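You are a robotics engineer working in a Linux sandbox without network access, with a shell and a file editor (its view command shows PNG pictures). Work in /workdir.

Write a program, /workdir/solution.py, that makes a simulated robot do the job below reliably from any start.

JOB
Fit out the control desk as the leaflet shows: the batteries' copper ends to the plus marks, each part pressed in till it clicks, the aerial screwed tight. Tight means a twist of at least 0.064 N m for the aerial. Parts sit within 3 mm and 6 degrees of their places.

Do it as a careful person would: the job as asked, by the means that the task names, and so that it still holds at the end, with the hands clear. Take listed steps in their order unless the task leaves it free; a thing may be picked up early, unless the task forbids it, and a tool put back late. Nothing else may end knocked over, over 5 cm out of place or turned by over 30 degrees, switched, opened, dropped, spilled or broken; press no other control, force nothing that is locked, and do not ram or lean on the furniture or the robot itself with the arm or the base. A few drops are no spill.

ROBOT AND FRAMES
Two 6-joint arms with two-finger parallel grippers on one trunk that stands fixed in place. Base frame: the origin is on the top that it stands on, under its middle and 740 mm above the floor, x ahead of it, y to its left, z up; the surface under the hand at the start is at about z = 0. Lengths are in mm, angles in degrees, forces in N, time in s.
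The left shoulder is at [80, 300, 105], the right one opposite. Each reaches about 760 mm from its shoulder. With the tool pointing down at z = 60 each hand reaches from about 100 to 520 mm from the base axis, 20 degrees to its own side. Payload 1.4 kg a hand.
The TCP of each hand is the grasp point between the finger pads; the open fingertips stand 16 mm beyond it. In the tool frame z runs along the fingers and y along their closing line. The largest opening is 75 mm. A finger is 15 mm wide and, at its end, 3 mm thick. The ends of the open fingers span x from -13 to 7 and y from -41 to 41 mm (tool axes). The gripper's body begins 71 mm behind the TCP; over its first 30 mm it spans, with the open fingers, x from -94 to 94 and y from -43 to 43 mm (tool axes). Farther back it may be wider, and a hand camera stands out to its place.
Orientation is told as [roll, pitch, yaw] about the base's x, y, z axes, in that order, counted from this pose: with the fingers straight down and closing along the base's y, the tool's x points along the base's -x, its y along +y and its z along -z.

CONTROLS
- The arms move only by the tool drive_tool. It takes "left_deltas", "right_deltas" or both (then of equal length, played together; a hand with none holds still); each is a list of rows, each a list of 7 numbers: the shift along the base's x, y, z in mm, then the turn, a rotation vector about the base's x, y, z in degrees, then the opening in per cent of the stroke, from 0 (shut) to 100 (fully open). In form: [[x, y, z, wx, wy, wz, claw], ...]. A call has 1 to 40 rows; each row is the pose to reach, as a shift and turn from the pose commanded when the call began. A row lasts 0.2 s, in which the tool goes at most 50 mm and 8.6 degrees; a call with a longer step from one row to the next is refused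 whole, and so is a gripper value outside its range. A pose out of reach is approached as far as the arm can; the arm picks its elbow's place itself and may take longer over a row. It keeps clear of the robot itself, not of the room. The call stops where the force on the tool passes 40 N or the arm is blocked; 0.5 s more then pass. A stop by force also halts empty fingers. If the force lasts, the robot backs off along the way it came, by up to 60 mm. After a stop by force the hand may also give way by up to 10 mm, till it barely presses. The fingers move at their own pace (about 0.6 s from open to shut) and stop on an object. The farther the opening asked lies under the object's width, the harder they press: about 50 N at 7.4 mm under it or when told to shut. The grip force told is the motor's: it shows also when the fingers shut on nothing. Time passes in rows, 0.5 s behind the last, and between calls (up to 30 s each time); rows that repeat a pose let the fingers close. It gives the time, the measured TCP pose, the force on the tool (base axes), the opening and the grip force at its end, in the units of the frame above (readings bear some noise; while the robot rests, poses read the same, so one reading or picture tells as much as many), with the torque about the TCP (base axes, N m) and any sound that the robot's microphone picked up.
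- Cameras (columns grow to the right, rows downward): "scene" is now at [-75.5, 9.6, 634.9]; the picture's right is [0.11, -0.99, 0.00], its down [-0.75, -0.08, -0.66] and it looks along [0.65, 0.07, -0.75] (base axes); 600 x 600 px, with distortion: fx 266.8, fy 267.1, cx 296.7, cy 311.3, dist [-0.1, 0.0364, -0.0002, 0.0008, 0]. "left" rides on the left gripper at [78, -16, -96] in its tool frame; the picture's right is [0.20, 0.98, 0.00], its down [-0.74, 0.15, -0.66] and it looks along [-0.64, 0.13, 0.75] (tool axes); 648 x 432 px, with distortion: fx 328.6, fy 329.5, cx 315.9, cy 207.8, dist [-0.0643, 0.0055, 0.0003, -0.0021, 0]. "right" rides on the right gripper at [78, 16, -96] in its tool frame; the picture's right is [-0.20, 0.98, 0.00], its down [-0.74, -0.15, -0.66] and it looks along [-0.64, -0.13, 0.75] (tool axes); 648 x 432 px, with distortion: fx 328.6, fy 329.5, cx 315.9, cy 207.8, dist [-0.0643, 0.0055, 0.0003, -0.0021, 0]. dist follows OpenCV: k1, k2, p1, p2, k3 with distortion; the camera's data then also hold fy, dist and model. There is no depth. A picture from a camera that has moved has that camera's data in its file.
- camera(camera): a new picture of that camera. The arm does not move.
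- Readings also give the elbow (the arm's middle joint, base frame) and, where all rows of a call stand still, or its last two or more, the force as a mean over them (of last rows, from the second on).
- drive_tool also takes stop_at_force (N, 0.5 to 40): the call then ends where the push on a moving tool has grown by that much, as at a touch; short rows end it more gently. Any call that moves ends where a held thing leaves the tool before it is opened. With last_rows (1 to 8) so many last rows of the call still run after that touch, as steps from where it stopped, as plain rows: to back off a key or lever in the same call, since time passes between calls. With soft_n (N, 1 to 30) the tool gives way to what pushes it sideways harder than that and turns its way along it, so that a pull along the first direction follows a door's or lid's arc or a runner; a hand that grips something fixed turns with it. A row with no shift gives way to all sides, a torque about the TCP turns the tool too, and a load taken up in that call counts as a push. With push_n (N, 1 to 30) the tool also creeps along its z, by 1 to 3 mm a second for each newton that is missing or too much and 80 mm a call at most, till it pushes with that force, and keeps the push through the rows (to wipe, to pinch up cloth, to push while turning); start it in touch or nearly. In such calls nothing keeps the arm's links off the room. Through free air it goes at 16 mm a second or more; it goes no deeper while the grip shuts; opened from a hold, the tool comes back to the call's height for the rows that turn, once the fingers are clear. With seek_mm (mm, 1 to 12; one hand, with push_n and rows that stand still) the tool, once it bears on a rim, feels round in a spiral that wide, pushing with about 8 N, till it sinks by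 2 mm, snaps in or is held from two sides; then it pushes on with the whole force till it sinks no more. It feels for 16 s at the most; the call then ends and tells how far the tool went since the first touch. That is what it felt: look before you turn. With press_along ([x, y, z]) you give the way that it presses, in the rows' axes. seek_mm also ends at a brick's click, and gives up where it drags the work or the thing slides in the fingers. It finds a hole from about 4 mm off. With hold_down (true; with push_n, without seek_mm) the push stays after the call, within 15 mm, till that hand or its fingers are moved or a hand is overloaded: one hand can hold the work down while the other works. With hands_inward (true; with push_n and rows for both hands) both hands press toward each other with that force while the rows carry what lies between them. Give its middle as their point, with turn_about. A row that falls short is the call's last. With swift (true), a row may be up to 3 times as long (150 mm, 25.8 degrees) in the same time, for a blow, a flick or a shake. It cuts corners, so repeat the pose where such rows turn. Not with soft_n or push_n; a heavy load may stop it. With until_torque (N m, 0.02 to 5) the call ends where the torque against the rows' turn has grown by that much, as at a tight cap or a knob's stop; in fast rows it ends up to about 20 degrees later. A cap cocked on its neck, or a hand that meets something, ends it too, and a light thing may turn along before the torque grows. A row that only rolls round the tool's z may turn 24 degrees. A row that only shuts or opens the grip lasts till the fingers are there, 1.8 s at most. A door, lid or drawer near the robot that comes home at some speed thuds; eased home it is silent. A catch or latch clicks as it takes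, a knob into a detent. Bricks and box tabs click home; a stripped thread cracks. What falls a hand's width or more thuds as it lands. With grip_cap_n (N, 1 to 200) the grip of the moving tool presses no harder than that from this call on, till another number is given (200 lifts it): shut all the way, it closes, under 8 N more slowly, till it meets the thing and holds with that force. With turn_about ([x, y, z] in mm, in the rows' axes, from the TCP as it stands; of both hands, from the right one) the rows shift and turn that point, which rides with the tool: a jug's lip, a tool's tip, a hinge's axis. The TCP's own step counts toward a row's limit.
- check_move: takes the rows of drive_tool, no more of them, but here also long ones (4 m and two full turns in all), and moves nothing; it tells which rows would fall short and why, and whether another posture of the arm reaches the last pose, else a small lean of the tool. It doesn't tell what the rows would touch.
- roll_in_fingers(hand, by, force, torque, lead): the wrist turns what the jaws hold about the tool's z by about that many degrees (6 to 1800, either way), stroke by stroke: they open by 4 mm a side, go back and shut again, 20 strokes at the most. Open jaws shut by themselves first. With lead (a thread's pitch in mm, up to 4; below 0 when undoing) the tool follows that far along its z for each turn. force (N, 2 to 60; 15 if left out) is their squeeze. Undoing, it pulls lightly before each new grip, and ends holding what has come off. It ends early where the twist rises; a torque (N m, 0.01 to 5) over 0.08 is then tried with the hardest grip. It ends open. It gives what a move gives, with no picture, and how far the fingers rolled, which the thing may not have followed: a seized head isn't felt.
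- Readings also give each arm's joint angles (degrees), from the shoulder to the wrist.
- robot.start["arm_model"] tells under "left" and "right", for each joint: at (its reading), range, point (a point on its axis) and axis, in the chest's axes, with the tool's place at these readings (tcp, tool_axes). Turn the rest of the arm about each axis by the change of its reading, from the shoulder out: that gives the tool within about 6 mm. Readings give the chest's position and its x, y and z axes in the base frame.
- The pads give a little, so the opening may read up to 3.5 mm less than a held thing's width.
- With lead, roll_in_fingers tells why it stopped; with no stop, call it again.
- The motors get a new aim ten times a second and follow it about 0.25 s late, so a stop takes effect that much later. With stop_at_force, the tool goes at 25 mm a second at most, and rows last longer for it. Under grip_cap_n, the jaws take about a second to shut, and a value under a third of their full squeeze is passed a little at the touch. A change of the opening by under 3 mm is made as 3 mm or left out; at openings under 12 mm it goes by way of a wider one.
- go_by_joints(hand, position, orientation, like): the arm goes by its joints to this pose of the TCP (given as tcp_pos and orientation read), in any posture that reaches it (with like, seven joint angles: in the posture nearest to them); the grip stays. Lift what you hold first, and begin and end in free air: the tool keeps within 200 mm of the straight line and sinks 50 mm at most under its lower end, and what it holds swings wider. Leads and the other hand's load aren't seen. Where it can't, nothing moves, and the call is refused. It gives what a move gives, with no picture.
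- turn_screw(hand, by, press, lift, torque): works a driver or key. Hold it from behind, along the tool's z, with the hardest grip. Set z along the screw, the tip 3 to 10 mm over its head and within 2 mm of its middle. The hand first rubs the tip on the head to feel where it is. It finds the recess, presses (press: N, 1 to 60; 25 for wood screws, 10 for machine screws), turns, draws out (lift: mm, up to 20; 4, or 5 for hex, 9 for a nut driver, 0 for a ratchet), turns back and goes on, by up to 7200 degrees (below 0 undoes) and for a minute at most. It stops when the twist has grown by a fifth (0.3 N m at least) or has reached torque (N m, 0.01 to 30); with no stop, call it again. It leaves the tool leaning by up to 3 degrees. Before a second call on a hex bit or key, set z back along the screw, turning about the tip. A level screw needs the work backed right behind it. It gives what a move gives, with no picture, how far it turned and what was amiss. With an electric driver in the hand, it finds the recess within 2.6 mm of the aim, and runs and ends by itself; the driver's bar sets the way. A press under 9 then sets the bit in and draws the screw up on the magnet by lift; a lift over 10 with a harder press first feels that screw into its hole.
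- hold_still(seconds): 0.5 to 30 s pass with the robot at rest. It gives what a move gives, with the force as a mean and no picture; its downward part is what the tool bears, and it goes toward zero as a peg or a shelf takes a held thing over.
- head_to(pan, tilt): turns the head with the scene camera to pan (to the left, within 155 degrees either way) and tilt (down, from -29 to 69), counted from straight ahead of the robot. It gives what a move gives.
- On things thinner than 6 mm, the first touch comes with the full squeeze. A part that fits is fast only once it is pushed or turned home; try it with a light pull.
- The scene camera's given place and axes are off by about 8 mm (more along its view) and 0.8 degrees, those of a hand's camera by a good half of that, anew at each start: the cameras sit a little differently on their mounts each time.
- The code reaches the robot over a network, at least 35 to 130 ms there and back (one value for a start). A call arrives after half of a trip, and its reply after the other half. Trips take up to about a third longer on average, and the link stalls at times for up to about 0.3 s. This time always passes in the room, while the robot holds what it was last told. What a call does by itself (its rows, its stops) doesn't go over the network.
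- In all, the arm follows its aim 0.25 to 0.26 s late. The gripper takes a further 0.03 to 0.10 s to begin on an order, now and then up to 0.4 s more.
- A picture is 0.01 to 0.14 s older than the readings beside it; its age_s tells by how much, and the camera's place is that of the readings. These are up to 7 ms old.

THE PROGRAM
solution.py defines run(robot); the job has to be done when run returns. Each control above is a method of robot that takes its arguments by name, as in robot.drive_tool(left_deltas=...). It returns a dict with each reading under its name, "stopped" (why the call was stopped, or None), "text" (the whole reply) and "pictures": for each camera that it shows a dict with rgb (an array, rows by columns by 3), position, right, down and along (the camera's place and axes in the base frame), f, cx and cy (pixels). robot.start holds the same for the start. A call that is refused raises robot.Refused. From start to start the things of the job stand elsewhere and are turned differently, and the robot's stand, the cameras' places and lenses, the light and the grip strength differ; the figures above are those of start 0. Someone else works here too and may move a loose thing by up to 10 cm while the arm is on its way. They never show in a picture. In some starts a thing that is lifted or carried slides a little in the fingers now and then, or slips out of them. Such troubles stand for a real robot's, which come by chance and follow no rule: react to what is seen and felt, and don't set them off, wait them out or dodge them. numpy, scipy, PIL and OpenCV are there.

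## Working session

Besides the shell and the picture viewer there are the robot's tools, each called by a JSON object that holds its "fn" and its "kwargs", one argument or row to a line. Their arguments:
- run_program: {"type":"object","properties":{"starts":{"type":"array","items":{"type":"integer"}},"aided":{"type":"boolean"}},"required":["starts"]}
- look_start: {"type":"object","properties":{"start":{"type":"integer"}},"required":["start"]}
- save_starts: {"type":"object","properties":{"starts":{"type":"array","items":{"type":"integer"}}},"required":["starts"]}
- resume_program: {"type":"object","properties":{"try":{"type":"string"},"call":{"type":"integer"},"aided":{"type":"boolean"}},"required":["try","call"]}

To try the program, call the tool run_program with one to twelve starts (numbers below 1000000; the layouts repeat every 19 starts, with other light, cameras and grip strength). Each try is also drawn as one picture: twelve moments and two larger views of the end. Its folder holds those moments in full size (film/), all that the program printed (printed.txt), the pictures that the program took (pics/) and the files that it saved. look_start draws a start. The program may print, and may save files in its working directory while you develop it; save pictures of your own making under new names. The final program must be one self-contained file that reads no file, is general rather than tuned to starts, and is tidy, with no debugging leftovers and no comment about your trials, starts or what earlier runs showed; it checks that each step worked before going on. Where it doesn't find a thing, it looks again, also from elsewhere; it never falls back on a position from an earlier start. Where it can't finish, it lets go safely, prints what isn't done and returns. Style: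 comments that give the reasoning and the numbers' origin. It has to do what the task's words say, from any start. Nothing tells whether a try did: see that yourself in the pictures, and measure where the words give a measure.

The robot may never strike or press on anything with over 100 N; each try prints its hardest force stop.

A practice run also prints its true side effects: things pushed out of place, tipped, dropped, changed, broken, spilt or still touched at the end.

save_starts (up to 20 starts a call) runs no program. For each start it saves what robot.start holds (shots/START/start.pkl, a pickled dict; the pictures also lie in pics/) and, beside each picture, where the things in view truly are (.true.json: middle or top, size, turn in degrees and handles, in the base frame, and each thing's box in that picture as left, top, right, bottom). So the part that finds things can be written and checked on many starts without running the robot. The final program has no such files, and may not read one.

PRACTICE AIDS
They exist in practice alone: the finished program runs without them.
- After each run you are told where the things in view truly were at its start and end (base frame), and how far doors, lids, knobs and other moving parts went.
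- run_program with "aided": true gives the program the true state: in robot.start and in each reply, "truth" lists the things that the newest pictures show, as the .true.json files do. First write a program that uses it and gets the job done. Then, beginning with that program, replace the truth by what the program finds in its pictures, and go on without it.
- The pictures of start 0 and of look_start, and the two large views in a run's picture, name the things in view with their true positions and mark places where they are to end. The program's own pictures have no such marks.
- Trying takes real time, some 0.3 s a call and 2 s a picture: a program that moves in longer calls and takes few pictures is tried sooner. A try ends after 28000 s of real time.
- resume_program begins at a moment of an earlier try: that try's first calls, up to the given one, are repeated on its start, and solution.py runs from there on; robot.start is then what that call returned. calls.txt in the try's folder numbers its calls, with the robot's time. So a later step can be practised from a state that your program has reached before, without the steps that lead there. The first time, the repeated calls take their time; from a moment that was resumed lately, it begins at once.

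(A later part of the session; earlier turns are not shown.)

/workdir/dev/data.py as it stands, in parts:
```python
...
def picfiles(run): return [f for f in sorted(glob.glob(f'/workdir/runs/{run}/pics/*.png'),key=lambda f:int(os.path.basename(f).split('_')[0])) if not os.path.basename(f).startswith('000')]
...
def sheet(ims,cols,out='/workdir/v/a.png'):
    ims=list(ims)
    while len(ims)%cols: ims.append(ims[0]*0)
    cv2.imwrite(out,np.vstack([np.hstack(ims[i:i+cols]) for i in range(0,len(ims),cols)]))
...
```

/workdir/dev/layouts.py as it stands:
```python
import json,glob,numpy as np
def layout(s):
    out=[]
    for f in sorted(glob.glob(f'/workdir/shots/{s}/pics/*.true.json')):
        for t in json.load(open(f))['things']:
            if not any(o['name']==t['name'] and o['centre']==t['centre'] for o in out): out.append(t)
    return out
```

```bash
cd /workdir; cat src/78_fitting.py src/79_screwing.py; cat dev/mock.py dev/plan_view.py dev/devtools.py | head -220
```

```text
# ---------------------------------------------------------------------------
# Bringing a part into its socket and pressing it home
# ---------------------------------------------------------------------------

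CAPTURE = 1.3  # mm; the sockets' play and the parts' chamfers take up this much
TOUCH = 5.0  # N; enough to slide a part in, too little to tilt it in the fingers on a rim
PRESS_STEPS = (12, 20, 27, 34, 41, 48, 55, 62)  # N as commanded; friction and the links' give take about a third
PRESS_LIMIT = 33.0  # N as read; push fits need up to 30, and a call stops at 40


def in_socket(seat, seen):
    """Whether a part that is seen this far from its seat (shift and turn) is in the socket."""
    sunk = seat.depth - 3 - seen[2]  # the deeper it is below the rim, the less else can speak against that
    return sunk > 0 and norm(seen[:2]) < 2.5 + 0.3 * sunk and norm(seen[3:]) < 6 + 0.3 * sunk


class Misjudgement:
    """By how much the pictures may misplace the held part against its socket, as weights on a grid of errors.

    The error is largest along the line of sight. Each touch on the rim, whose height is known, narrows it down.
    """

    def __init__(self, sight):
        self.errors = np.stack(grid(*[np.arange(-6, 6.1, 0.4)] * 3), 1)
        along = self.errors @ sight
        self.weights = np.exp(-0.5 * ((along / 2) ** 2 + (norm(self.errors) ** 2 - along**2) / 0.8**2))

    def entered(self, seen, depth):
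        """The chance that the part is in its socket, given where it is seen to have come to rest."""
        true = seen - self.errors
        aside, height = norm(true[:, :2]), true[:, 2]
        inside = 0.5 * np.exp(-0.5 * (aside / 0.6) ** 2) * ramp(height, depth - 1.5, depth - 3) / depth
        on_rim = 0.04 * np.exp(-0.5 * ((height - depth) / 0.6) ** 2) * ramp(aside, 0.5 * CAPTURE, 1.3 * CAPTURE)
        inside, on_rim = self.weights @ inside, self.weights * (on_rim + 3e-4)
        self.weights = on_rim / on_rim.sum()  # if the search goes on, it was the rim
        return inside / (inside + on_rim.sum())

    def likeliest(self):
        """Where the part should seem to be for the best chance of going in."""
        likely = self.errors[np.argsort(-self.weights)[:400]], np.sort(self.weights)[::-1][:400]
        near = np.exp(-0.5 * (norm(likely[0][:, None, :2] - likely[0][:, :2]) / (0.7 * CAPTURE)) ** 2) * likely[1]
        best = near[near.sum(1).argmax()]
        return best @ likely[0] / best.sum()


class Fitter(Handler):
    def see_desk(self, arm, view, last=None):
        """The desk's pose as this picture has it. last: as it was seen from nearly the same place."""
        bench = self.bench
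        bare = view.blocked.copy()
        if arm.load is not None:
            view.cover(arm.load.kind.shape.solids, arm.tool @ arm.in_hand, 4)
        if last is None:
            seen = fit(bench.outline, bench.desk, [view], [4, 4, 3, 1, 1, 2], (9, 6, 3, 2))
        else:
            seen = fit(bench.outline, last, [view], [1.5, 1.5, 1.5, 0.5, 0.5, 0.5], (5, 3, 2))
        if seen.share < 0.7:
            searched = search_desk(bench.outline, view, bench.desk, 18, 7.5)
            seen = searched if searched.count > 1.25 * seen.count else seen
        view.blocked = bare
        log("   desk", gap(bench.desk, seen.pose), seen.share, seen.count)  #DEV
        if seen.share < np.interp(seen.count, [12, 13, 30], [1.1, 0.8, 0.5]):  # a close view shows few of its edges
            bench.desk_in_doubt = True
            raise Setback("the desk isn't where it was")
        mm, degrees = apart(bench.desk, level(seen.pose, DESK_TOP))
        if seen.share > 0.7 and seen.count > 40 and (mm > 6 or degrees > 2):  # more than the calibration errs by
            bench.calibration.move_desk(seen.pose)
        return seen.pose

    def sight(self, arm, last=None):
        """Measures the held part and the desk in one picture, so that the arm's own errors drop out."""
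        view = arm.look()
        desk = self.see_desk(arm, view, last)
        self.check_load(arm, view, [(DESK_BODY, desk)])
        keep("lineup", view=view, kind=arm.load.kind.name, pose=arm.load.pose, desk=desk, width=arm.width, tool=arm.tool)  #DEV
        return desk

    def bring_over(self, arm, seat, local):
        """Carries the part to above its socket. Gives the desk as seen from there, and what that view leaves in doubt."""
        self.reach(arm, shift(z=[max(LIFT, seat.depth + 24), 0]) @ self.bench.desk @ local @ inverse(arm.in_hand))
        desk = self.sight(arm)
        return desk, Misjudgement(unit((desk @ local - arm.tool @ arm.mount)[:3, 3]))

    def touch(self, arm, seat, local, desk, aside):
        """Sets the part down on its socket, aiming this far aside, and leaves a light push on it.

        Gives that push, the desk as it is then seen, and how far from its seat the part is seen.
        """
        aim = shift(*(aside + seat.depth * UP))
        log("   aim", aside)  #DEV
        for _ in range(3):  # a part that has swung in the fingers changes the hand's pose, and needs another look
            self.make_sure_of_room(arm, local)
            arm.ease(shift(z=9) @ aim @ desk @ local @ inverse(arm.in_hand), 2)
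            desk = self.sight(arm, desk)
            if (np.array(apart(shift(z=9) @ aim @ desk @ local, arm.load.pose)) < (4.5, 5)).all():
                break
        self.make_sure_of_room(arm, local)
        arm.ease(shift(z=1) @ aim @ desk @ local @ inverse(arm.in_hand), 3)
        arm.lower(seat.depth + 7)
        push = Push(arm)
        push.to(TOUCH)
        desk = self.sight(arm, desk)
        log("   touch", gap(desk @ local, arm.load.pose), "of", seat.depth, "z", arm.tool[2, 3])  #DEV
        return push, desk, gap(desk @ local, arm.load.pose)[:3]

    def lift_off(self, arm, seat, push, seen):
        push.to(0.0)
        if not arm.rise(max(seat.depth + 6 - seen[2], 6), 4.0):
            raise Setback(f"the {seat.kind.name} sticks in its socket")

    def make_sure_of_room(self, arm, local):
        if not self.has_room(arm, self.bench.desk @ local):
            raise Setback(f"the {arm.load.kind.name} can't be fitted as it lies in the fingers")

    def press(self, arm, push, steps=PRESS_STEPS):
        """Pushes harder step by step until the part clicks."""
        try:
            for force in steps:
                if arm.clicked or arm.force[2] > PRESS_LIMIT:
                    break
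                push.to(force)
        except Stopped:
            push.force = 0.0  # the robot has taken its command back
        finally:
            push.release()

    def press_in(self, arm, seat, local):
        """Sets the part on its socket again and again till it is in, and presses when that is likely."""
        desk, error = self.bring_over(arm, seat, local)
        for count in range(7):
            push, desk, seen = self.touch(arm, seat, local, desk, error.likeliest())
            chance = error.entered(seen, seat.depth)
            log("   chance", chance)  #DEV
            if chance > (0.2 if count < 2 else 0.001) or arm.clicked:
                with suppress(OutOfReach):  # on the rim, a hard push would swing it in the fingers
                    self.press(arm, push, PRESS_STEPS if chance > 0.2 else PRESS_STEPS[:2])
                if arm.clicked:
                    return
                desk = self.sight(arm, desk)
                seen = gap(desk @ local, arm.load.pose)
                log("   pressed", seen)  #DEV
                if in_socket(seat, seen):
                    return
            self.lift_off(arm, seat, push, seen)
        raise Setback(f"the {seat.kind.name} doesn't go into its socket")

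    def fit_in(self, arm, seat, feel):
        """Brings the held part into its socket by the method feel, lets it go and looks at it."""
        bench, thing = self.bench, arm.load
        pose = self.best_pose(arm, (bench.desk @ seat.local)[None], LEEWAY)
        if pose is None:
            raise Setback(f"the {seat.kind.name} can't be fitted as it lies in the fingers")
        tool = pose @ inverse(arm.in_hand)
        arm.sounds.clear()
        with self.trying(arm, tool):
            try:
                feel(arm, seat, inverse(bench.desk) @ pose)
            except Setback:
                away = apart(arm.tool, tool)[0]
                if arm.width < 2:
                    bench.mark(seat, away < 60)  # it may have dropped in; the next step looks at that
                    raise
                if away > 25 or not arm.clicked and arm.rise(LIFT):  # a part that is fast has to be let go there
                    raise
        bench.mark(seat, True)
        bench.things.remove(thing)
        seat.home = arm.clicked and seat.kind is not AERIAL
        self.let_go(arm)
        self.inspect(arm, seat)

    def inspect(self, arm, seat):
        """Checks, with the hand clear, that the part is on its seat. Gives the desk as seen, and how much too high the part sits."""
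        view = arm.look()
        desk = self.see_desk(arm, view)
        view.blockers = [(DESK_BODY, desk)]
        found = max((fit(seat.kind.shape, shift(z=high) @ desk @ seat.local, [view], [0.7, 0.7, 4, 2, 2, 2], (8, 5, 3, 2))
                     for high in ([0] if seat.home else [0, seat.depth / 2])), key=lambda each: each.share)
        log("   seated", gap(desk @ seat.local, found.pose), found.share, colour_match(view, seat.kind, found.pose))  #DEV
        keep("seated", view=view, kind=seat.kind.name, pose=found.pose, desk=desk, width=arm.width, tool=arm.tool)  #DEV
        if found.share + colour_match(view, seat.kind, found.pose) < (0.55 if seat.home else 0.75):  # 1 or more is usual
            self.bench.empty(seat)
            raise Setback(f"the {seat.kind.name} isn't in its seat")
        return desk, gap(desk @ seat.local, found.pose)[2]

    def press_again(self, seat):
        """Grips a part that is in its socket but hasn't clicked, and presses it once more.

        It isn't pulled out, as the desk would come along.
        """
        bench, name = self.bench, seat.kind.name
        costs, tools = fit_costs(bench, self.arms, seat, seat)
        side, hold = np.unravel_index(costs.argmin(), costs.shape)
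        if costs.min() == np.inf:
            bench.failures.clear()
            raise Setback(f"neither hand can get at the {name}")
        arm = self.arms[side]
        plan = Plan(costs.min(), Thing(seat.kind), arm, hold, tools[side, hold])
        log("PRESS", name, arm.hand, hold, costs.min())  #DEV
        with self.trying(arm, plan.tool):
            self.reach(arm, way_in(plan.tool, plan.back)[[3, 0]], plan.width + 2 * SLACK)
            desk, high = self.inspect(arm, seat)
            arm.sounds.clear()
            self.take_hold(plan, shift(z=np.clip(high, 0, seat.depth)) @ desk @ inverse(bench.desk) @ plan.tool)
            try:
                arm.play([arm.read])  # the part has drawn the hand to its middle
                self.press(arm, Push(arm))
            finally:
                seat.home = arm.clicked
                self.let_go(arm)
            seat.presses += 1
            if self.inspect(arm, seat)[1] < 1.5 and not seat.home and seat.presses >= 4:
                print(f"No click was heard from the {name}, but it sits as deep as it should.")
                seat.home = True
            if not seat.home:
                raise Setback(f"the {name} doesn't click")


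# ---------------------------------------------------------------------------
# The aerial: onto its stud, then round and round in strokes of the wrist
# ---------------------------------------------------------------------------

THREAD = 1080.0  # degrees from where the thread takes to where it is tight
THREAD_RISE = 3.0  # mm that the aerial sinks on that way
STROKE = 21  # poses, 8 degrees apart
TWIST = 0.08  # N m; ends a stroke. The stop comes late, so the twist goes on rising till the pads slip
SQUEEZE = 36.0  # N; the pads then slip at 0.15 to 0.26 N m: well over the 0.064 asked for, and the thread bears it
SLEEVE = inverse(AERIAL.holds[0])  # how the aerial lies in the fingers that turn it
SLEEVE_OPEN = AERIAL.widths[0] + 2 * SLACK + 2


class Screwer(Fitter):
    turned = 0.0  # degrees that the aerial has been screwed on

    def put_on(self, arm, seat, local):
        """Slips the held aerial over its stud. Nothing clicks here, so this goes by feel: a first touch
        well to the side gives the height of the stud's top, and over the stud it sinks 5 mm below that."""
        self.turned = 0.0
        desk, error = self.bring_over(arm, seat, local)
        # Along the pads' closing line a touch doesn't swing it in the fingers.
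        aside, top = 3.5 * unit(arm.tool[:3, 1] * [1, 1, 0]), -np.inf
        for _ in range(8):
            push, desk, seen = self.touch(arm, seat, local, desk, aside)
            heights = np.array([arm.tool[2, 3], seen[2]])  # as felt and as seen
            if (top - heights > (3.0, 1.5)).all():
                push.to(0.0)
                return
            error.entered(seen, seat.depth)
            self.lift_off(arm, seat, push, seen)
            aside, top = error.likeliest(), heights
        raise Setback("the aerial doesn't go onto its stud")

    def stroke(self, arm, tools):
        """Takes the aerial at the first of the tool poses and turns it till the last, or till the twist rises.

        Ends open and turned back. Gives how far it turned.
        """
        arm.ease(tools[0], 1)
        aims = arm.reading_for(tools)
        aims[:, :3, 3] += (arm.aim - aims[0])[:3, 3]  # the arm's sag stays made up for
        try:
            arm.grip(0, grip_cap_n=SQUEEZE)
            if not 6 < arm.width < AERIAL.widths[0] + 1.5:  # the rod above the sleeve will do as well
                raise Setback("the fingers missed the aerial")
            start = arm.read
            with suppress(Stopped):
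                # Aiming 2.5 mm low keeps a light push on it, so that the thread takes.
                arm.play(shift(z=-2.5) @ aims[[*range(1, len(aims)), -1]], until_torque=TWIST)
            turned = -gap(start, arm.read)[5]
            log("   stroke", turned, self.turned, "M", arm.moment * 1000, "F", arm.force, "w", arm.width, arm.sounds)  #DEV
            self.turned += turned
        finally:
            arm.grip(SLEEVE_OPEN, grip_cap_n=200)
        arm.play(aims[min(max(round(turned / 8), 0), len(aims) - 1)::-1])
        return turned

    def tighten(self, seat):
        """It is tight once, near the thread's end, the twist has stopped three strokes in a row at their start."""
        bench, back = self.bench, back_off(AERIAL, SLEEVE)
        ways = [turning_room(bench, arm, seat, SLEEVE) for arm in self.arms]
        poses, arm = max(zip(ways, self.arms), key=lambda way: min(len(way[0]), STROKE))
        if len(poses) < 4:
            raise Setback("there is no room to turn the aerial")
        holds = poses[max(len(poses) - STROKE, 0) // 2:][:STROKE] @ inverse(SLEEVE)
        span = 8.0 * (len(holds) - 1)

        def tools(desk):
            return shift(z=THREAD_RISE * max(1 - self.turned / THREAD, 0)) @ desk @ holds

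        self.reach(arm, way_in(tools(bench.desk)[0], back)[[3, 0]], SLEEVE_OPEN)
        desk, stops = self.inspect(arm, seat)[0], 0
        self.close_in(arm, tools(desk)[0], back)
        try:
            for _ in range(int(1.5 * THREAD / span) + 6):
                stops = stops + 1 if self.stroke(arm, tools(desk)) < min(0.75 * span, 50) else 0
                if stops == 3:
                    break
                desk = self.see_desk(arm, arm.look(), desk)
            seat.home = stops == 3 and self.turned > 0.8 * THREAD
        finally:
            arm.straight(arm.tool @ shift(*back), 9.0)
        self.inspect(arm, seat)
        if not seat.home:
            raise Setback("the aerial doesn't come tight as it should")
import sys,pickle,runpy,os
sys.path.insert(0,'/workdir/dev')
import numpy as np
from lib import *
from layouts import layout
class M:
    class Refused(Exception): pass
    def __init__(s,n):
        s.start=pickle.load(open(f'/workdir/shots/{n}/start.pkl','rb'));s.start['truth']=layout(n);s.now=dict(s.start,text='');s.now.pop('pictures')
    def drive_tool(s,**k):
        for h in SIDE:
            if h+'_deltas' in k:
                rows=np.array(k[h+'_deltas']);assert len(rows)<=40
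                T=shift(*s.now[h+'_tcp_pos']);T[:3,:3]=Rotation.from_euler('xyz',s.now[h+'_orientation'],degrees=True).as_matrix()@TOOL_DOWN[:3,:3]
                P=T
                for r in rows:
                    N=nudged(T,r[:6]);a,b=apart(P,N);assert a<50 and b<8.6,(a,b);P=N
                    assert joint_room(solve(h,N))>-0.5,solve(h,N)
                s.now[h+'_tcp_pos']=list(P[:3,3]);s.now[h+'_orientation']=list(Rotation.from_matrix(P[:3,:3]@TOOL_DOWN[:3,:3]).as_euler('xyz',degrees=True));s.now[h+'_gripper_width']=rows[-1,6]*.75
                s.now['time']+=0.5+0.2*len(rows)
        return dict(s.now)
    def camera(s,camera): return dict(pictures={camera:dict(s.start['pictures'][camera])},text='',stopped=None)
    def __getattr__(s,n): return lambda **k: dict(s.now)
os.chdir('/tmp'); G=runpy.run_path('/workdir/solution.py');G['Calibration'].learn=lambda *a:0
G['run'](M(int(sys.argv[1])))
import sys; sys.path.insert(0,'dev')
from layouts import *
import cv2
ims=[]
for s in range(19):
    im=np.full((300,500,3),255,np.uint8)
    P=lambda p:(int(250-p[1]*0.48),int(292-p[0]*0.48))
    for t in layout(s):
        if 'size' not in t:
            print(s,t); continue
        c=np.array(t['centre']); sx,sy,sz=t['size']; a=np.radians(t.get('yaw',0))
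        n=t['name']
        if t.get('tilt')==90:
            sx,sy=sx,sz
        R=np.array([[np.cos(a),-np.sin(a)],[np.sin(a),np.cos(a)]])
        pts=np.array([P(c[:2]+R@[i*sx/2,j*sy/2]) for i,j in((1,1),(1,-1),(-1,-1),(-1,1))])
        col={'battery':(0,100,200),'battery cover':(150,120,90),'radio module':(255,0,0),'trim knob':(0,160,0),'arming plug':(0,0,255),'joystick module':(0,0,0),'aerial':(200,0,200),'control desk':(90,90,90)}.get(n,(200,200,200))
        cv2.polylines(im,[pts],True,col,1,cv2.LINE_AA)
        if n in('control desk',):
            cv2.line(im,P(c[:2]+R@[-88,44]),P(c[:2]+R@[88,44]),(0,0,255),1); cv2.circle(im,P(c[:2]+R@[-88,44]),3,(200,0,200),-1)
        if n=='battery': cv2.circle(im,P(c[:2]+R@[20,0]),2,col,-1)
        if t.get('tilt',0)>3 and n!='control desk leaflet': cv2.putText(im,str(t['tilt']),(P(c)[0]+8,P(c)[1]),0,0.35,col,1)
    for y in(300,-300): cv2.circle(im,P((60,y)),20,(0,0,0),1)
    cv2.circle(im,P((0,0)),20,(0,0,0),1)
    cv2.putText(im,str(s),(4,18),0,0.6,(0,0,0),2); cv2.rectangle(im,(0,0),(499,299),(0,0,0),1)
    ims.append(im)
ims+= [ims[0]*0]
cv2.imwrite('v/b.png',np.vstack([np.hstack(ims[i:i+4]) for i in range(0,20,4)]))
import pickle as _pickle, time as _time, json as _json
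np.set_printoptions(precision=1, suppress=True, linewidth=220)
_LOG = open("dev.txt", "w")
def log(*a):
    print(*[round(float(x), 2) if isinstance(x, (float, np.floating)) else x for x in a], file=_LOG); _LOG.flush()
_KEEP = open("keep.pkl", "wb")
def keep(tag, **k):
    """dumps records; Views are stored without their pixels (pics/ has them, in order)"""
    def slim(v):
        if isinstance(v, View):
            return dict(n=v.picture.get("n"), cam=v.picture.get("cam"), pose=v.pose, balance=v.balance)
        return v
    _pickle.dump((tag, {a: slim(b) for a, b in k.items()}), _KEEP); _KEEP.flush()
class Spy:
    def __init__(s, robot):
        s.r = robot; s.start = robot.start; s.Refused = robot.Refused; s.n = 0; s.pics = 0; s.truth = list(robot.start.get("truth", [])); s.t = 0
    def __getattr__(s, name):
        def call(**k):
            r = getattr(s.r, name)(**k); s.n += 1
            if "truth" in r: s.truth = r["truth"]
            if name == "camera":
                s.pics += 1; r["pictures"][k["camera"]].update(n=s.pics, cam=k["camera"]); log(f"  #{s.n} pic {s.pics} {k['camera']}"); return r
            h = k.get("hand") or ("left" if "left_deltas" in k else "right" if "right_deltas" in k else s.__dict__.get("h", "left")); s.h = h
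            extra = [l for l in r["text"].split("\n") if not l.startswith(("left_", "right_", "time", "chest", "head", "left joints", "right joints")) and l.strip()]
            s.t = r.get("time", s.t)
            log(f"  #{s.n} {name[:5]} {h[0]}", *[f"{len(b)}r {np.round(b[-1], 1)}" if "deltas" in a else f"{a}={b}" for a, b in k.items() if a != "hand"], "t", r.get("time"),
                *[np.array(r[h + "_" + a]) for a in ("tcp_pos", "orientation", "wrist_force", "gripper_width")] if "time" in r else [], *(["!!"] + extra if extra else []))
            return r
        return call
```

```bash
cd /workdir; grep -n -i "radio" runs/023_start92/dev.txt | head -50; cat dev/t51.py; cat dev/data.py
```

```text
14:    found radio module [300.2 -87.7  15.5] up [ 0. -1.  0.] 0.53 []
391:SETBACK no radio module is found that can be taken
394:    found radio module [293.6 -89.8  19.6] up [-0.  1. -0.] 0.48 ['radio module']
398:    found radio module [291.4 -86.7  16.1] up [-0. -1.  0.] 0.53 ['radio module']
399:PLAN radio module [291.4 -86.7  21.8] left 7 103.78 True
406:   hover radio module [293.4 -89.4  21.3] moved [2.7 3.5] cost 18.23 score 0.53 rise 0.61
432:    found radio module [254.8 410.4  25.2] up [-0. -0. -1.] 0.45 ['radio module']
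438:    found radio module [255.6 410.4  25.5] up [-0.  0. -1.] 0.48 ['radio module']
439:SETBACK no radio module is found that can be taken
442:    found radio module [255.5 410.3  25. ] up [-0.  0. -1.] 0.46 ['radio module']
446:    found radio module [255.3 410.8  25.6] up [-0.  0. -1.] 0.54 ['radio module']
447:SETBACK no radio module is found that can be taken
450:    found radio module [255.  410.9  25.4] up [-0.  0. -1.] 0.54 ['radio module']
454:SETBACK no radio module is found that can be taken
457:    found radio module [255.9 410.2  25.2] up [-0.  0. -1.] 0.48 ['radio module']
461:    found radio module [255.1 411.   26. ] up [-0.  0. -1.] 0.54 ['radio module']
462:SETBACK no radio module is found that can be taken
465:    found radio module [255.1 410.8  25.9] up [-0.  0. -1.] 0.54 ['radio module']
469:SETBACK no radio module is found that can be taken
472:    found radio module [255.6 410.5  25.8] up [-0.  0. -1.] 0.5 ['radio module']
476:    found radio module [255.5 411.1  25.6] up [-0.  0. -1.] 0.55 ['radio module']
477:SETBACK no radio module is found that can be taken
480:    found radio module [255.  410.8  25.4] up [-0.  0. -1.] 0.55 ['radio module']
484:SETBACK no radio module is found that can be taken
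487:    found radio module [255.4 410.6  25.6] up [-0.  0. -1.] 0.51 ['radio module']
491:    found radio module [255.1 411.5  25.7] up [-0.  0. -1.] 0.55 ['radio module']
492:SETBACK no radio module is found that can be taken
495:    found radio module [254.7 411.1  25.1] up [-0.  0. -1.] 0.54 ['radio module']
499:SETBACK no radio module is found that can be taken
502:    found radio module [255.8 410.3  26.1] up [ 0.  0. -1.] 0.51 ['radio module']
506:    found radio module [255.7 411.1  25.7] up [-0.  0. -1.] 0.54 ['radio module']
507:SETBACK no radio module is found that can be taken
510:    found radio module [255.2 410.9  25.5] up [-0.  0. -1.] 0.54 ['radio module']
514:SETBACK no radio module is found that can be taken
517:    found radio module [255.2 410.9  26.1] up [-0.  0. -1.] 0.49 ['radio module']
521:    found radio module [255.1 410.8  25.5] up [-0.  0. -1.] 0.55 ['radio module']
522:SETBACK no radio module is found that can be taken
525:    found radio module [255.  410.7  25.6] up [-0.  0. -1.] 0.55 ['radio module']
529:SETBACK no radio module is found that can be taken
532:    found radio module [255.6 410.2  24.8] up [-0.  0. -1.] 0.47 ['radio module']
536:    found radio module [255.1 410.8  25.4] up [-0.  0. -1.] 0.55 ['radio module']
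537:SETBACK no radio module is found that can be taken
# t51.py RUN:n,n : whole pictures (hover, load, lineup, seated) with the part's overlay
from data import *
ims=[]
for spec in sys.argv[1:]:
    run,ns=spec.split(':');ns=list(map(int,ns.split(',')));done=set()
    for t,k in records(run,['hover','load','seated']):
        v=k['view']
        if v.n in ns and v.n not in done:
            done.add(v.n)
            kind=K[k['kind']];cover_hand(v,k['tool'],k['width']);_,px,_,_=v.edges_of(kind.shape,k['pose'])
            im=v.picture['rgb'][...,::-1].copy()
            for p in px: cv2.circle(im,tuple(int(round(a*4)) for a in p),3,(0,255,0),-1,cv2.LINE_AA,2)
            im=im[::-1,::-1].copy();cv2.putText(im,f'{run} {v.n} {t}',(3,14),0,0.5,(0,255,255),1);ims.append(im)
sheet(ims,2)
import sys,pickle,glob,json,os
sys.path.insert(0,'/workdir/dev')
from lib import *
np.set_printoptions(precision=1,suppress=True,linewidth=220)
def picfiles(run): return [f for f in sorted(glob.glob(f'/workdir/runs/{run}/pics/*.png'),key=lambda f:int(os.path.basename(f).split('_')[0])) if not os.path.basename(f).startswith('000')]
def loadpic(f):
    j=json.load(open(f[:-4]+'.json'));j['rgb']=cv2.imread(f)[...,::-1].copy()
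    if 'f' not in j: print(list(j))
    return j
def records(run,tags=None):
    F=picfiles(run);out=[]
    with open(f'/workdir/runs/{run}/keep.pkl','rb') as fh:
        while True:
            try: tag,k=pickle.load(fh)
            except EOFError: break
            if tags and tag not in tags: continue
            for a,b in list(k.items()):
                if isinstance(b,dict) and 'cam' in b and b['n']:
                    k[a]=View(loadpic(F[b['n']-1]),b['pose'],b['balance']);k[a].file=F[b['n']-1];k[a].n=b['n']
            out.append((tag,k))
    return out
def crop(view,point,half=60,scale=4,overlay=None,label=None):
    c=view.project(np.array([point],float))[0];x0,y0=np.round(c-half).astype(int)
    M=np.array([[scale,0,-x0*scale+(scale-1)/2],[0,scale,-y0*scale+(scale-1)/2]],float)
    im=cv2.warpAffine(view.picture['rgb'][...,::-1],M,(int(2*half*scale),)*2,flags=cv2.INTER_CUBIC)
    for px,col in overlay or []:
        for p in px@M[:,:2].T+M[:,2]: cv2.circle(im,tuple(int(round(v*4)) for v in p),4,col,-1,cv2.LINE_AA,2)
    im=im[::-1,::-1].copy()
    if label: cv2.putText(im,label,(3,14),0,0.45,(0,255,255),1,cv2.LINE_AA)
    return im
def sheet(ims,cols,out='/workdir/v/a.png'):
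    ims=list(ims)
    while len(ims)%cols: ims.append(ims[0]*0)
    cv2.imwrite(out,np.vstack([np.hstack(ims[i:i+cols]) for i in range(0,len(ims),cols)]))
K={k.name:k for k in KINDS}
def board_of(s):
    from layouts import layout
    L={t['name']:t for t in layout(s%19)};return shift(*L['radio board']['centre'][:2],9)@rot_z(L['radio board']['yaw']+90)
def prepared(run):
    s=int(run.split('start')[1]);R=records(run);B=board_of(s)
    end=[k for t,k in R if t=='end'][0];desk=desk_pose(*end['cal'][18:]);bal={}
    for t,k in R:
        if 'view' not in k: continue
        v=k['view'];cover_hand(v,v.pose@inverse(end['mounts'][k['hand']]),k['width'])
        if t=='desk' and k['hand'] not in bal:
            pts=apply(k['fit'],np.c_[(*grid(np.arange(-110,111,10.),[-62,26,62]),np.zeros(69))])
            px=v.project(pts);bal[k['hand']]=neutralising(v.lookup(v.picture['rgb'],px[v.shows(px)]))
        v.balance=np.float32(bal[k['hand']])
    return R,B,desk
def P(pos,ori):
    T=shift(*pos);T[:3,:3]=Rotation.from_euler('xyz',ori,degrees=True).as_matrix()@TOOL_DOWN[:3,:3];return T
```

```bash
cd /workdir; sed -n 8,20p runs/023_start92/dev.txt | cut -c1-220; sed -n 385,445p runs/023_start92/dev.txt | cut -c1-220; ls runs/023_start92/pics | head -130 | tr '\n' ' '; cd dev; python3 -c "
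from layouts import layout
for t in layout(16):
    if 'radio m' in t['name']: print(t)"
```

```text
  desk [ 1.2 -1.5 -0.5 -0.5 -0.3  0.3] 0.95 361.94 mount 0.96
  #6 drive l 8r [-11.5 -42.9   9.8  20.3 -15.6 -44.3 100. ] t 19.3 [279.4 123.7 153.6] [   0.2   -0.3 -149.7] [0.5 0.1 0.1] 75.0
  #7 pic 3 left
  desk [ 1.1 -0.6  0.6 -0.3 -0.  -0.3] 0.94 303.9 mount 0.96
    found battery [367.  -68.8  16.1] up [-0.  0.  1.] 0.45 []
    found battery [471.1 338.3  14.5] up [0. 0. 1.] 0.94 []
    found radio module [300.2 -87.7  15.5] up [ 0. -1.  0.] 0.53 []
    found trim knob [225.5 -29.   18.5] up [-0.  0.  1.] 0.52 []
    found joystick module [346.3 290.4  23.4] up [ 0.  1. -0.] 0.93 []
    found battery [365.9 -57.7  15.9] up [-0.  0.  1.] 0.6 ['battery']
    found battery cover [ 431.  -156.5   23.9] up [-0. -0.  1.] 0.73 []
    found trim knob [227.6 -25.1  20.6] up [ 0.   1.  -0.1] 0.66 ['trim knob']
    found joystick module [366.1 -61.8  24.2] up [-0.  1. -0.] 0.85 ['battery']
   seated [0.2 0.3 0.1 0.7 0.6 0.3] 0.77 0.72
  #247 drive r 12r [-87.  -98.4  50.8   5.8  48.5 -69.5 100. ] t 370.3 [194.1 -10.7 162.1] [ -0.2  22.4 -43.9] [1.4 1.5 1.2] 75.0
  #248 pic 52 right
  #249 drive r 22r [ 125.9 -140.5   -8.2    0.5   -9.   165.6  100. ] t 376.9 [ 320.7 -153.5  153.7] [ -4.1  17.3 119.6] [-1.2 -1.9 -1.5] 75.0
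  #250 drive r 2r [ 15.2   1.5   6.6  -6.    1.   14.2 100. ] t 377.9 [ 333.8 -151.1  159.7] [  0.7  21.4 135.6] [-1.7 -1.6 -1.2] 75.0
  #251 pic 53 right
SETBACK no radio module is found that can be taken
  #252 drive r 1r [  0.   0.   0.  -0.   0.   0. 100.] t 381.5 [ 333.9 -150.9  159.7] [  0.6  21.4 135.5] [ 0.7 -1.  -0.7] 75.0
  #253 pic 54 right
    found radio module [293.6 -89.8  19.6] up [-0.  1. -0.] 0.48 ['radio module']
  #254 drive r 22r [-142.3  123.9   -5.1    7.     1.5 -165.8  100. ] t 388.2 [192.7 -27.7 154.7] [  4.3  18.2 -28.3] [-2.9 -2.8 -2.1] 75.0
  #255 drive r 2r [  1.2  15.2   6.8  -1.2   6.2 -14.1 100. ] t 389.3 [192.7 -11.6 161.8] [ -0.4  22.4 -43.9] [-1.9 -1.8 -2.6] 75.0
  #256 pic 55 right
    found radio module [291.4 -86.7  16.1] up [-0. -1.  0.] 0.53 ['radio module']
PLAN radio module [291.4 -86.7  21.8] left 7 103.78 True
  #257 drive r 15r [  89.6 -392.1  247.6  -46.9  -68.3   16.   100. ] t 395.0 [ 283.8 -404.2  409.3] [  0.2 -59.5 -25.2] [-1.8 -1.2 -5.6] 75.0
  #258 drive l 24r [  39.1 -441.5 -302.   105.    53.2 -118.3   68.3] t 400.7 [322.  -39.3 109.4] [   8.9   28.4 -139.4] [ 1.2 -3.9  0.8] 50.8
  #259 drive l 3r [-64.2 -47.4 -42.5  12.8   0.4 -19.7  68.3] t 401.9 [256.4 -84.4  67.8] [  -4.8   33.9 -166.2] [ 1.2  8.2 -1. ] 50.8
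  #260 pic 56 left
    doubt trim knob [223.4 -26.6  21.3] 0.29 0.83
    found trim knob [219.7 -30.5  20.5] up [-0.  0.  1.] 0.85 ['trim knob']
   hover radio module [293.4 -89.4  21.3] moved [2.7 3.5] cost 18.23 score 0.53 rise 0.61
  #261 drive l 1r [ 0.9  0.4 -1.  -3.1 -1.3 -1.  68.3] t 403.9 [257.8 -83.1  60.1] [  -2.2   34.4 -165.4] [ 0.5 -3.5 -0.3] 50.8
  #262 drive l 2r [ 11.2   2.3 -16.8  -0.    0.1  -0.   68.3] t 404.9 [269.5 -83.3  50.2] [  -0.7   34.1 -164.9] [-0.5  0.5  1.5] 50.8
  #263 drive l 2r [ 4.9  1.4 -7.5  0.1 -0.1 -0.1 68.3] t 405.9 [273.8 -80.5  40.9] [  -0.7   34.  -164.9] [-0.2 -3.3  1.8] 50.8
  #264 drive l 2r [ 5.3  0.4 -6.3  0.3 -0.2 -0.1 68.3] t 406.9 [279.4 -79.2  36.2] [  -1.4   34.7 -165.5] [-1.1  5.4  0.3] 50.8
  #265 drive l 2r [ 4.8  0.4 -8.2 -0.2  0.2 -0.  68.3] t 407.9 [284.2 -81.3  29.5] [  -0.9   34.6 -165.2] [-0.4  0.5  0.1] 50.8
    ease miss [ 0.   2.1 -1.9  0.1  0.2 -0.1]
  #266 drive l 1r [0. 0. 0. 0. 0. 0. 0.] t 409.4 [284.5 -81.1  29.5] [  -0.9   34.8 -165.4] [-0.5 -2.1  0.8] 42.8
  #267 drive l 6r [-0.9 -1.6 38.3 -0.4 -0.3  0.1  0. ] t 411.1 [284.3 -80.5  58.7] [  -1.8   34.8 -166. ] [-0.1 -0.3 -2. ] 42.8
  #268 pic 57 left
   load [ 1.6 -0.4  1.2  0.8 -0.7 -0.9] support 0.8 w 42.8 moved
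  #269 check l 27r [ -39.2  487.6  -21.9 -108.6   14.5  102.4    0. ] t None !! every row is in reach
  #270 drive l 26r [ -39.1  487.9   13.1 -108.6   14.5  102.4    0. ] t 418.2 [244.5 404.7  77.4] [ -2.8 -54.7 -27.5] [ 1.4 -0.6  1.6] 42.8
  #271 pic 58 left
   load [-0.3  0.   0.2 -0.  -0.   0.1] support 0.77 w 42.8 moved
  #272 drive l 4r [ -0.4  -0.1 -27.   -0.    0.1   0.    0. ] t 420.6 [244.  405.4  51. ] [ -2.3 -54.7 -28. ] [-0.4 -0.1  0.8] 42.8
  #273 drive l 1r [ 0.   0.  -2.5  0.   0.   0.   0. ] t 421.4 [244.6 406.3  47.8] [ -2.1 -54.7 -28.2] [ 0.4 -0.1  1. ] 42.8
  #274 drive l 1r [ 0.   0.  -2.5  0.   0.   0.   0. ] t 422.2 [244.9 406.4  44.9] [ -1.9 -54.7 -28.4] [-0.2 -0.2  0.4] 42.8
  #275 drive l 1r [ 0.   0.  -2.5  0.   0.   0.   0. ] t 423.1 [244.3 406.   42. ] [ -2.1 -54.7 -28.1] [-0.2  0.1  1.1] 42.8
  #276 drive l 1r [ 0.   0.  -2.5  0.   0.   0.   0. ] t 423.9 [244.3 406.2  42. ] [ -2.1 -54.7 -28.1] [-1.4 -1.   1.9] 42.8
  #277 drive l 1r [ 0.   0.  -2.5  0.   0.   0.   0. ] t 424.6 [244.3 406.3  42. ] [ -2.2 -55.  -27.9] [-0.3 -0.5  4.3] 42.8
   down [-0.8  0.1 -0.6  0.  -0.1  0.1] as planned
  #278 drive l 1r [-0.9 -0.1  4.   0.  -0.1  0.1  0. ] t 425.4 [243.6 405.5  42.2] [ -2.5 -55.1 -27.7] [ 0.5 -0.7  0.3] 42.8
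  #279 drive l 1r [ 0.   0.   0.   0.   0.   0.  69.7] t 426.4 [243.4 405.9  42. ] [ -2.5 -55.1 -27.7] [ 0.6 -0.8  0.7] 52.8
  #280 drive l 5r [-29.3  17.4  28.8  -0.1  -0.7   0.3  69.7] t 428.0 [217.  422.6  71.5] [ -2.  -55.9 -27.9] [ 0.1 -1.9 -1.8] 52.8
  #281 pic 59 left
    found radio module [254.8 410.4  25.2] up [-0. -0. -1.] 0.45 ['radio module']
  #282 drive l 15r [ 44.9   5.   84.6  67.6  42.2 -54.9 100. ] t 433.8 [259.8 429.1 154.6] [ -4.7  20.2 -92.7] [-0.2 -0.5 -0.2] 74.8
  #283 pic 60 left
  #284 drive l 21r [-72.9 -20.9 -24.   -5.7 -26.2 161.8 100. ] t 440.1 [186.6 408.7 130.1] [-5.   1.6 71.5] [ 2.4 -0.7  2.6] 74.8
  #285 drive l 14r [ 13.1  80.2  27.4 -25.1  -6.3 105.8 100. ] t 443.4 [200.7 487.  157.4] [   3.5   22.2 -179.3] [ 0.  -1.5 -2. ] 74.8
  #286 pic 61 left
    found radio module [255.6 410.4  25.5] up [-0.  0. -1.] 0.48 ['radio module']
SETBACK no radio module is found that can be taken
  #287 drive l 1r [  0.   0.   0.  -0.   0.  -0. 100.] t 445.9 [200.7 487.  157.4] [   3.4   22.2 -179.4] [ 0.7  0.2 -0.4] 74.8
  #288 pic 62 left
    found radio module [255.5 410.3  25. ] up [-0.  0. -1.] 0.46 ['radio module']
  #289 drive l 21r [  48.4  -27.9  -17.1   29.2    4.  -160.7  100. ] t 452.5 [249.3 459.8 140.9] [ 2.8  1.8 17.8] [2.4 3.  1.4] 74.8
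  #290 drive l 14r [ 151.3  -28.7   13.5    6.3   22.4 -106.9  100. ] t 455.9 [399.5 431.2 155.1] [ -4.4  20.3 -91.9] [-4.2  0.5 -2. ] 74.8
  #291 pic 63 left
000_left.json 000_left.png 000_right.json 000_right.png 000_scene.json 000_scene.png 004_left.json 004_left.png 007_left.json 007_left.png 009_left.json 009_left.png 015_right.json 015_right.png 018_right.json 018_right.png 020_right.json 020_right.png 023_right.json 023_right.png 027_right.json 027_right.png 031_left.json 031_left.png 034_left.json 034_left.png 038_left.json 038_left.png 040_left.json 040_left.png 044_left.json 044_left.png 053_left.json 053_left.png 056_left.json 056_left.png 059_left.json 059_left.png 070_left.json 070_left.png 078_left.json 078_left.png 082_left.json 082_left.png 091_left.json 091_left.png 094_left.json 094_left.png 097_left.json 097_left.png 107_left.json 107_left.png 115_left.json 115_left.png 117_left.json 117_left.png 126_left.json 126_left.png 130_left.json 130_left.png 133_left.json 133_left.png 143_left.json 143_left.png 151_left.json 151_left.png 154_left.json 154_left.png 163_left.json 163_left.png 167_left.json 167_left.png 170_left.json 170_left.png 173_left.json 173_left.png 178_left.json 178_left.png 192_left.json 192_left.png 194_left.json 194_left.png 203_left.json 203_left.png 206_left.json 206_left.png 209_left.json 209_left.png 217_left.json 217_left.png 222_left.json 222_left.png 235_left.json 235_left.png 243_left.json 243_left.png 248_right.json 248_right.png 256_right.json 256_right.png 258_right.json 258_right.png 262_right.json 262_right.png 272_right.json 272_right.png 281_right.json 281_right.png 283_right.json 283_right.png 286_right.json 286_right.png 288_right.json 288_right.png 292_right.json 292_right.png 296_left.json 296_left.png 305_left.json 305_left.png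 308_left.json 308_left.png 318_left.json 318_left.png 321_left.json 321_left.png 324_left.json 324_left.png 326_left.json 326_left.png {'name': 'radio module', 'centre': [286.0, -87.0, 22.0], 'size': [43.0, 26.0, 34.0], 'yaw': 106.0, 'tilt': 90, 'foot_top_z': [9.0, 35.0]}
```

```bash
cd /workdir/dev; python3 - <<'E'
from data import *
F=picfiles('023_start92')
ims=[]
for n in (52,53,55,56,57,59):
    im=cv2.imread(F[n-1])[::-1,::-1].copy();cv2.putText(im,str(n),(3,14),0,0.5,(0,255,255),1);ims.append(im)
sheet(ims,2)
E
```

```text
(no output)
```

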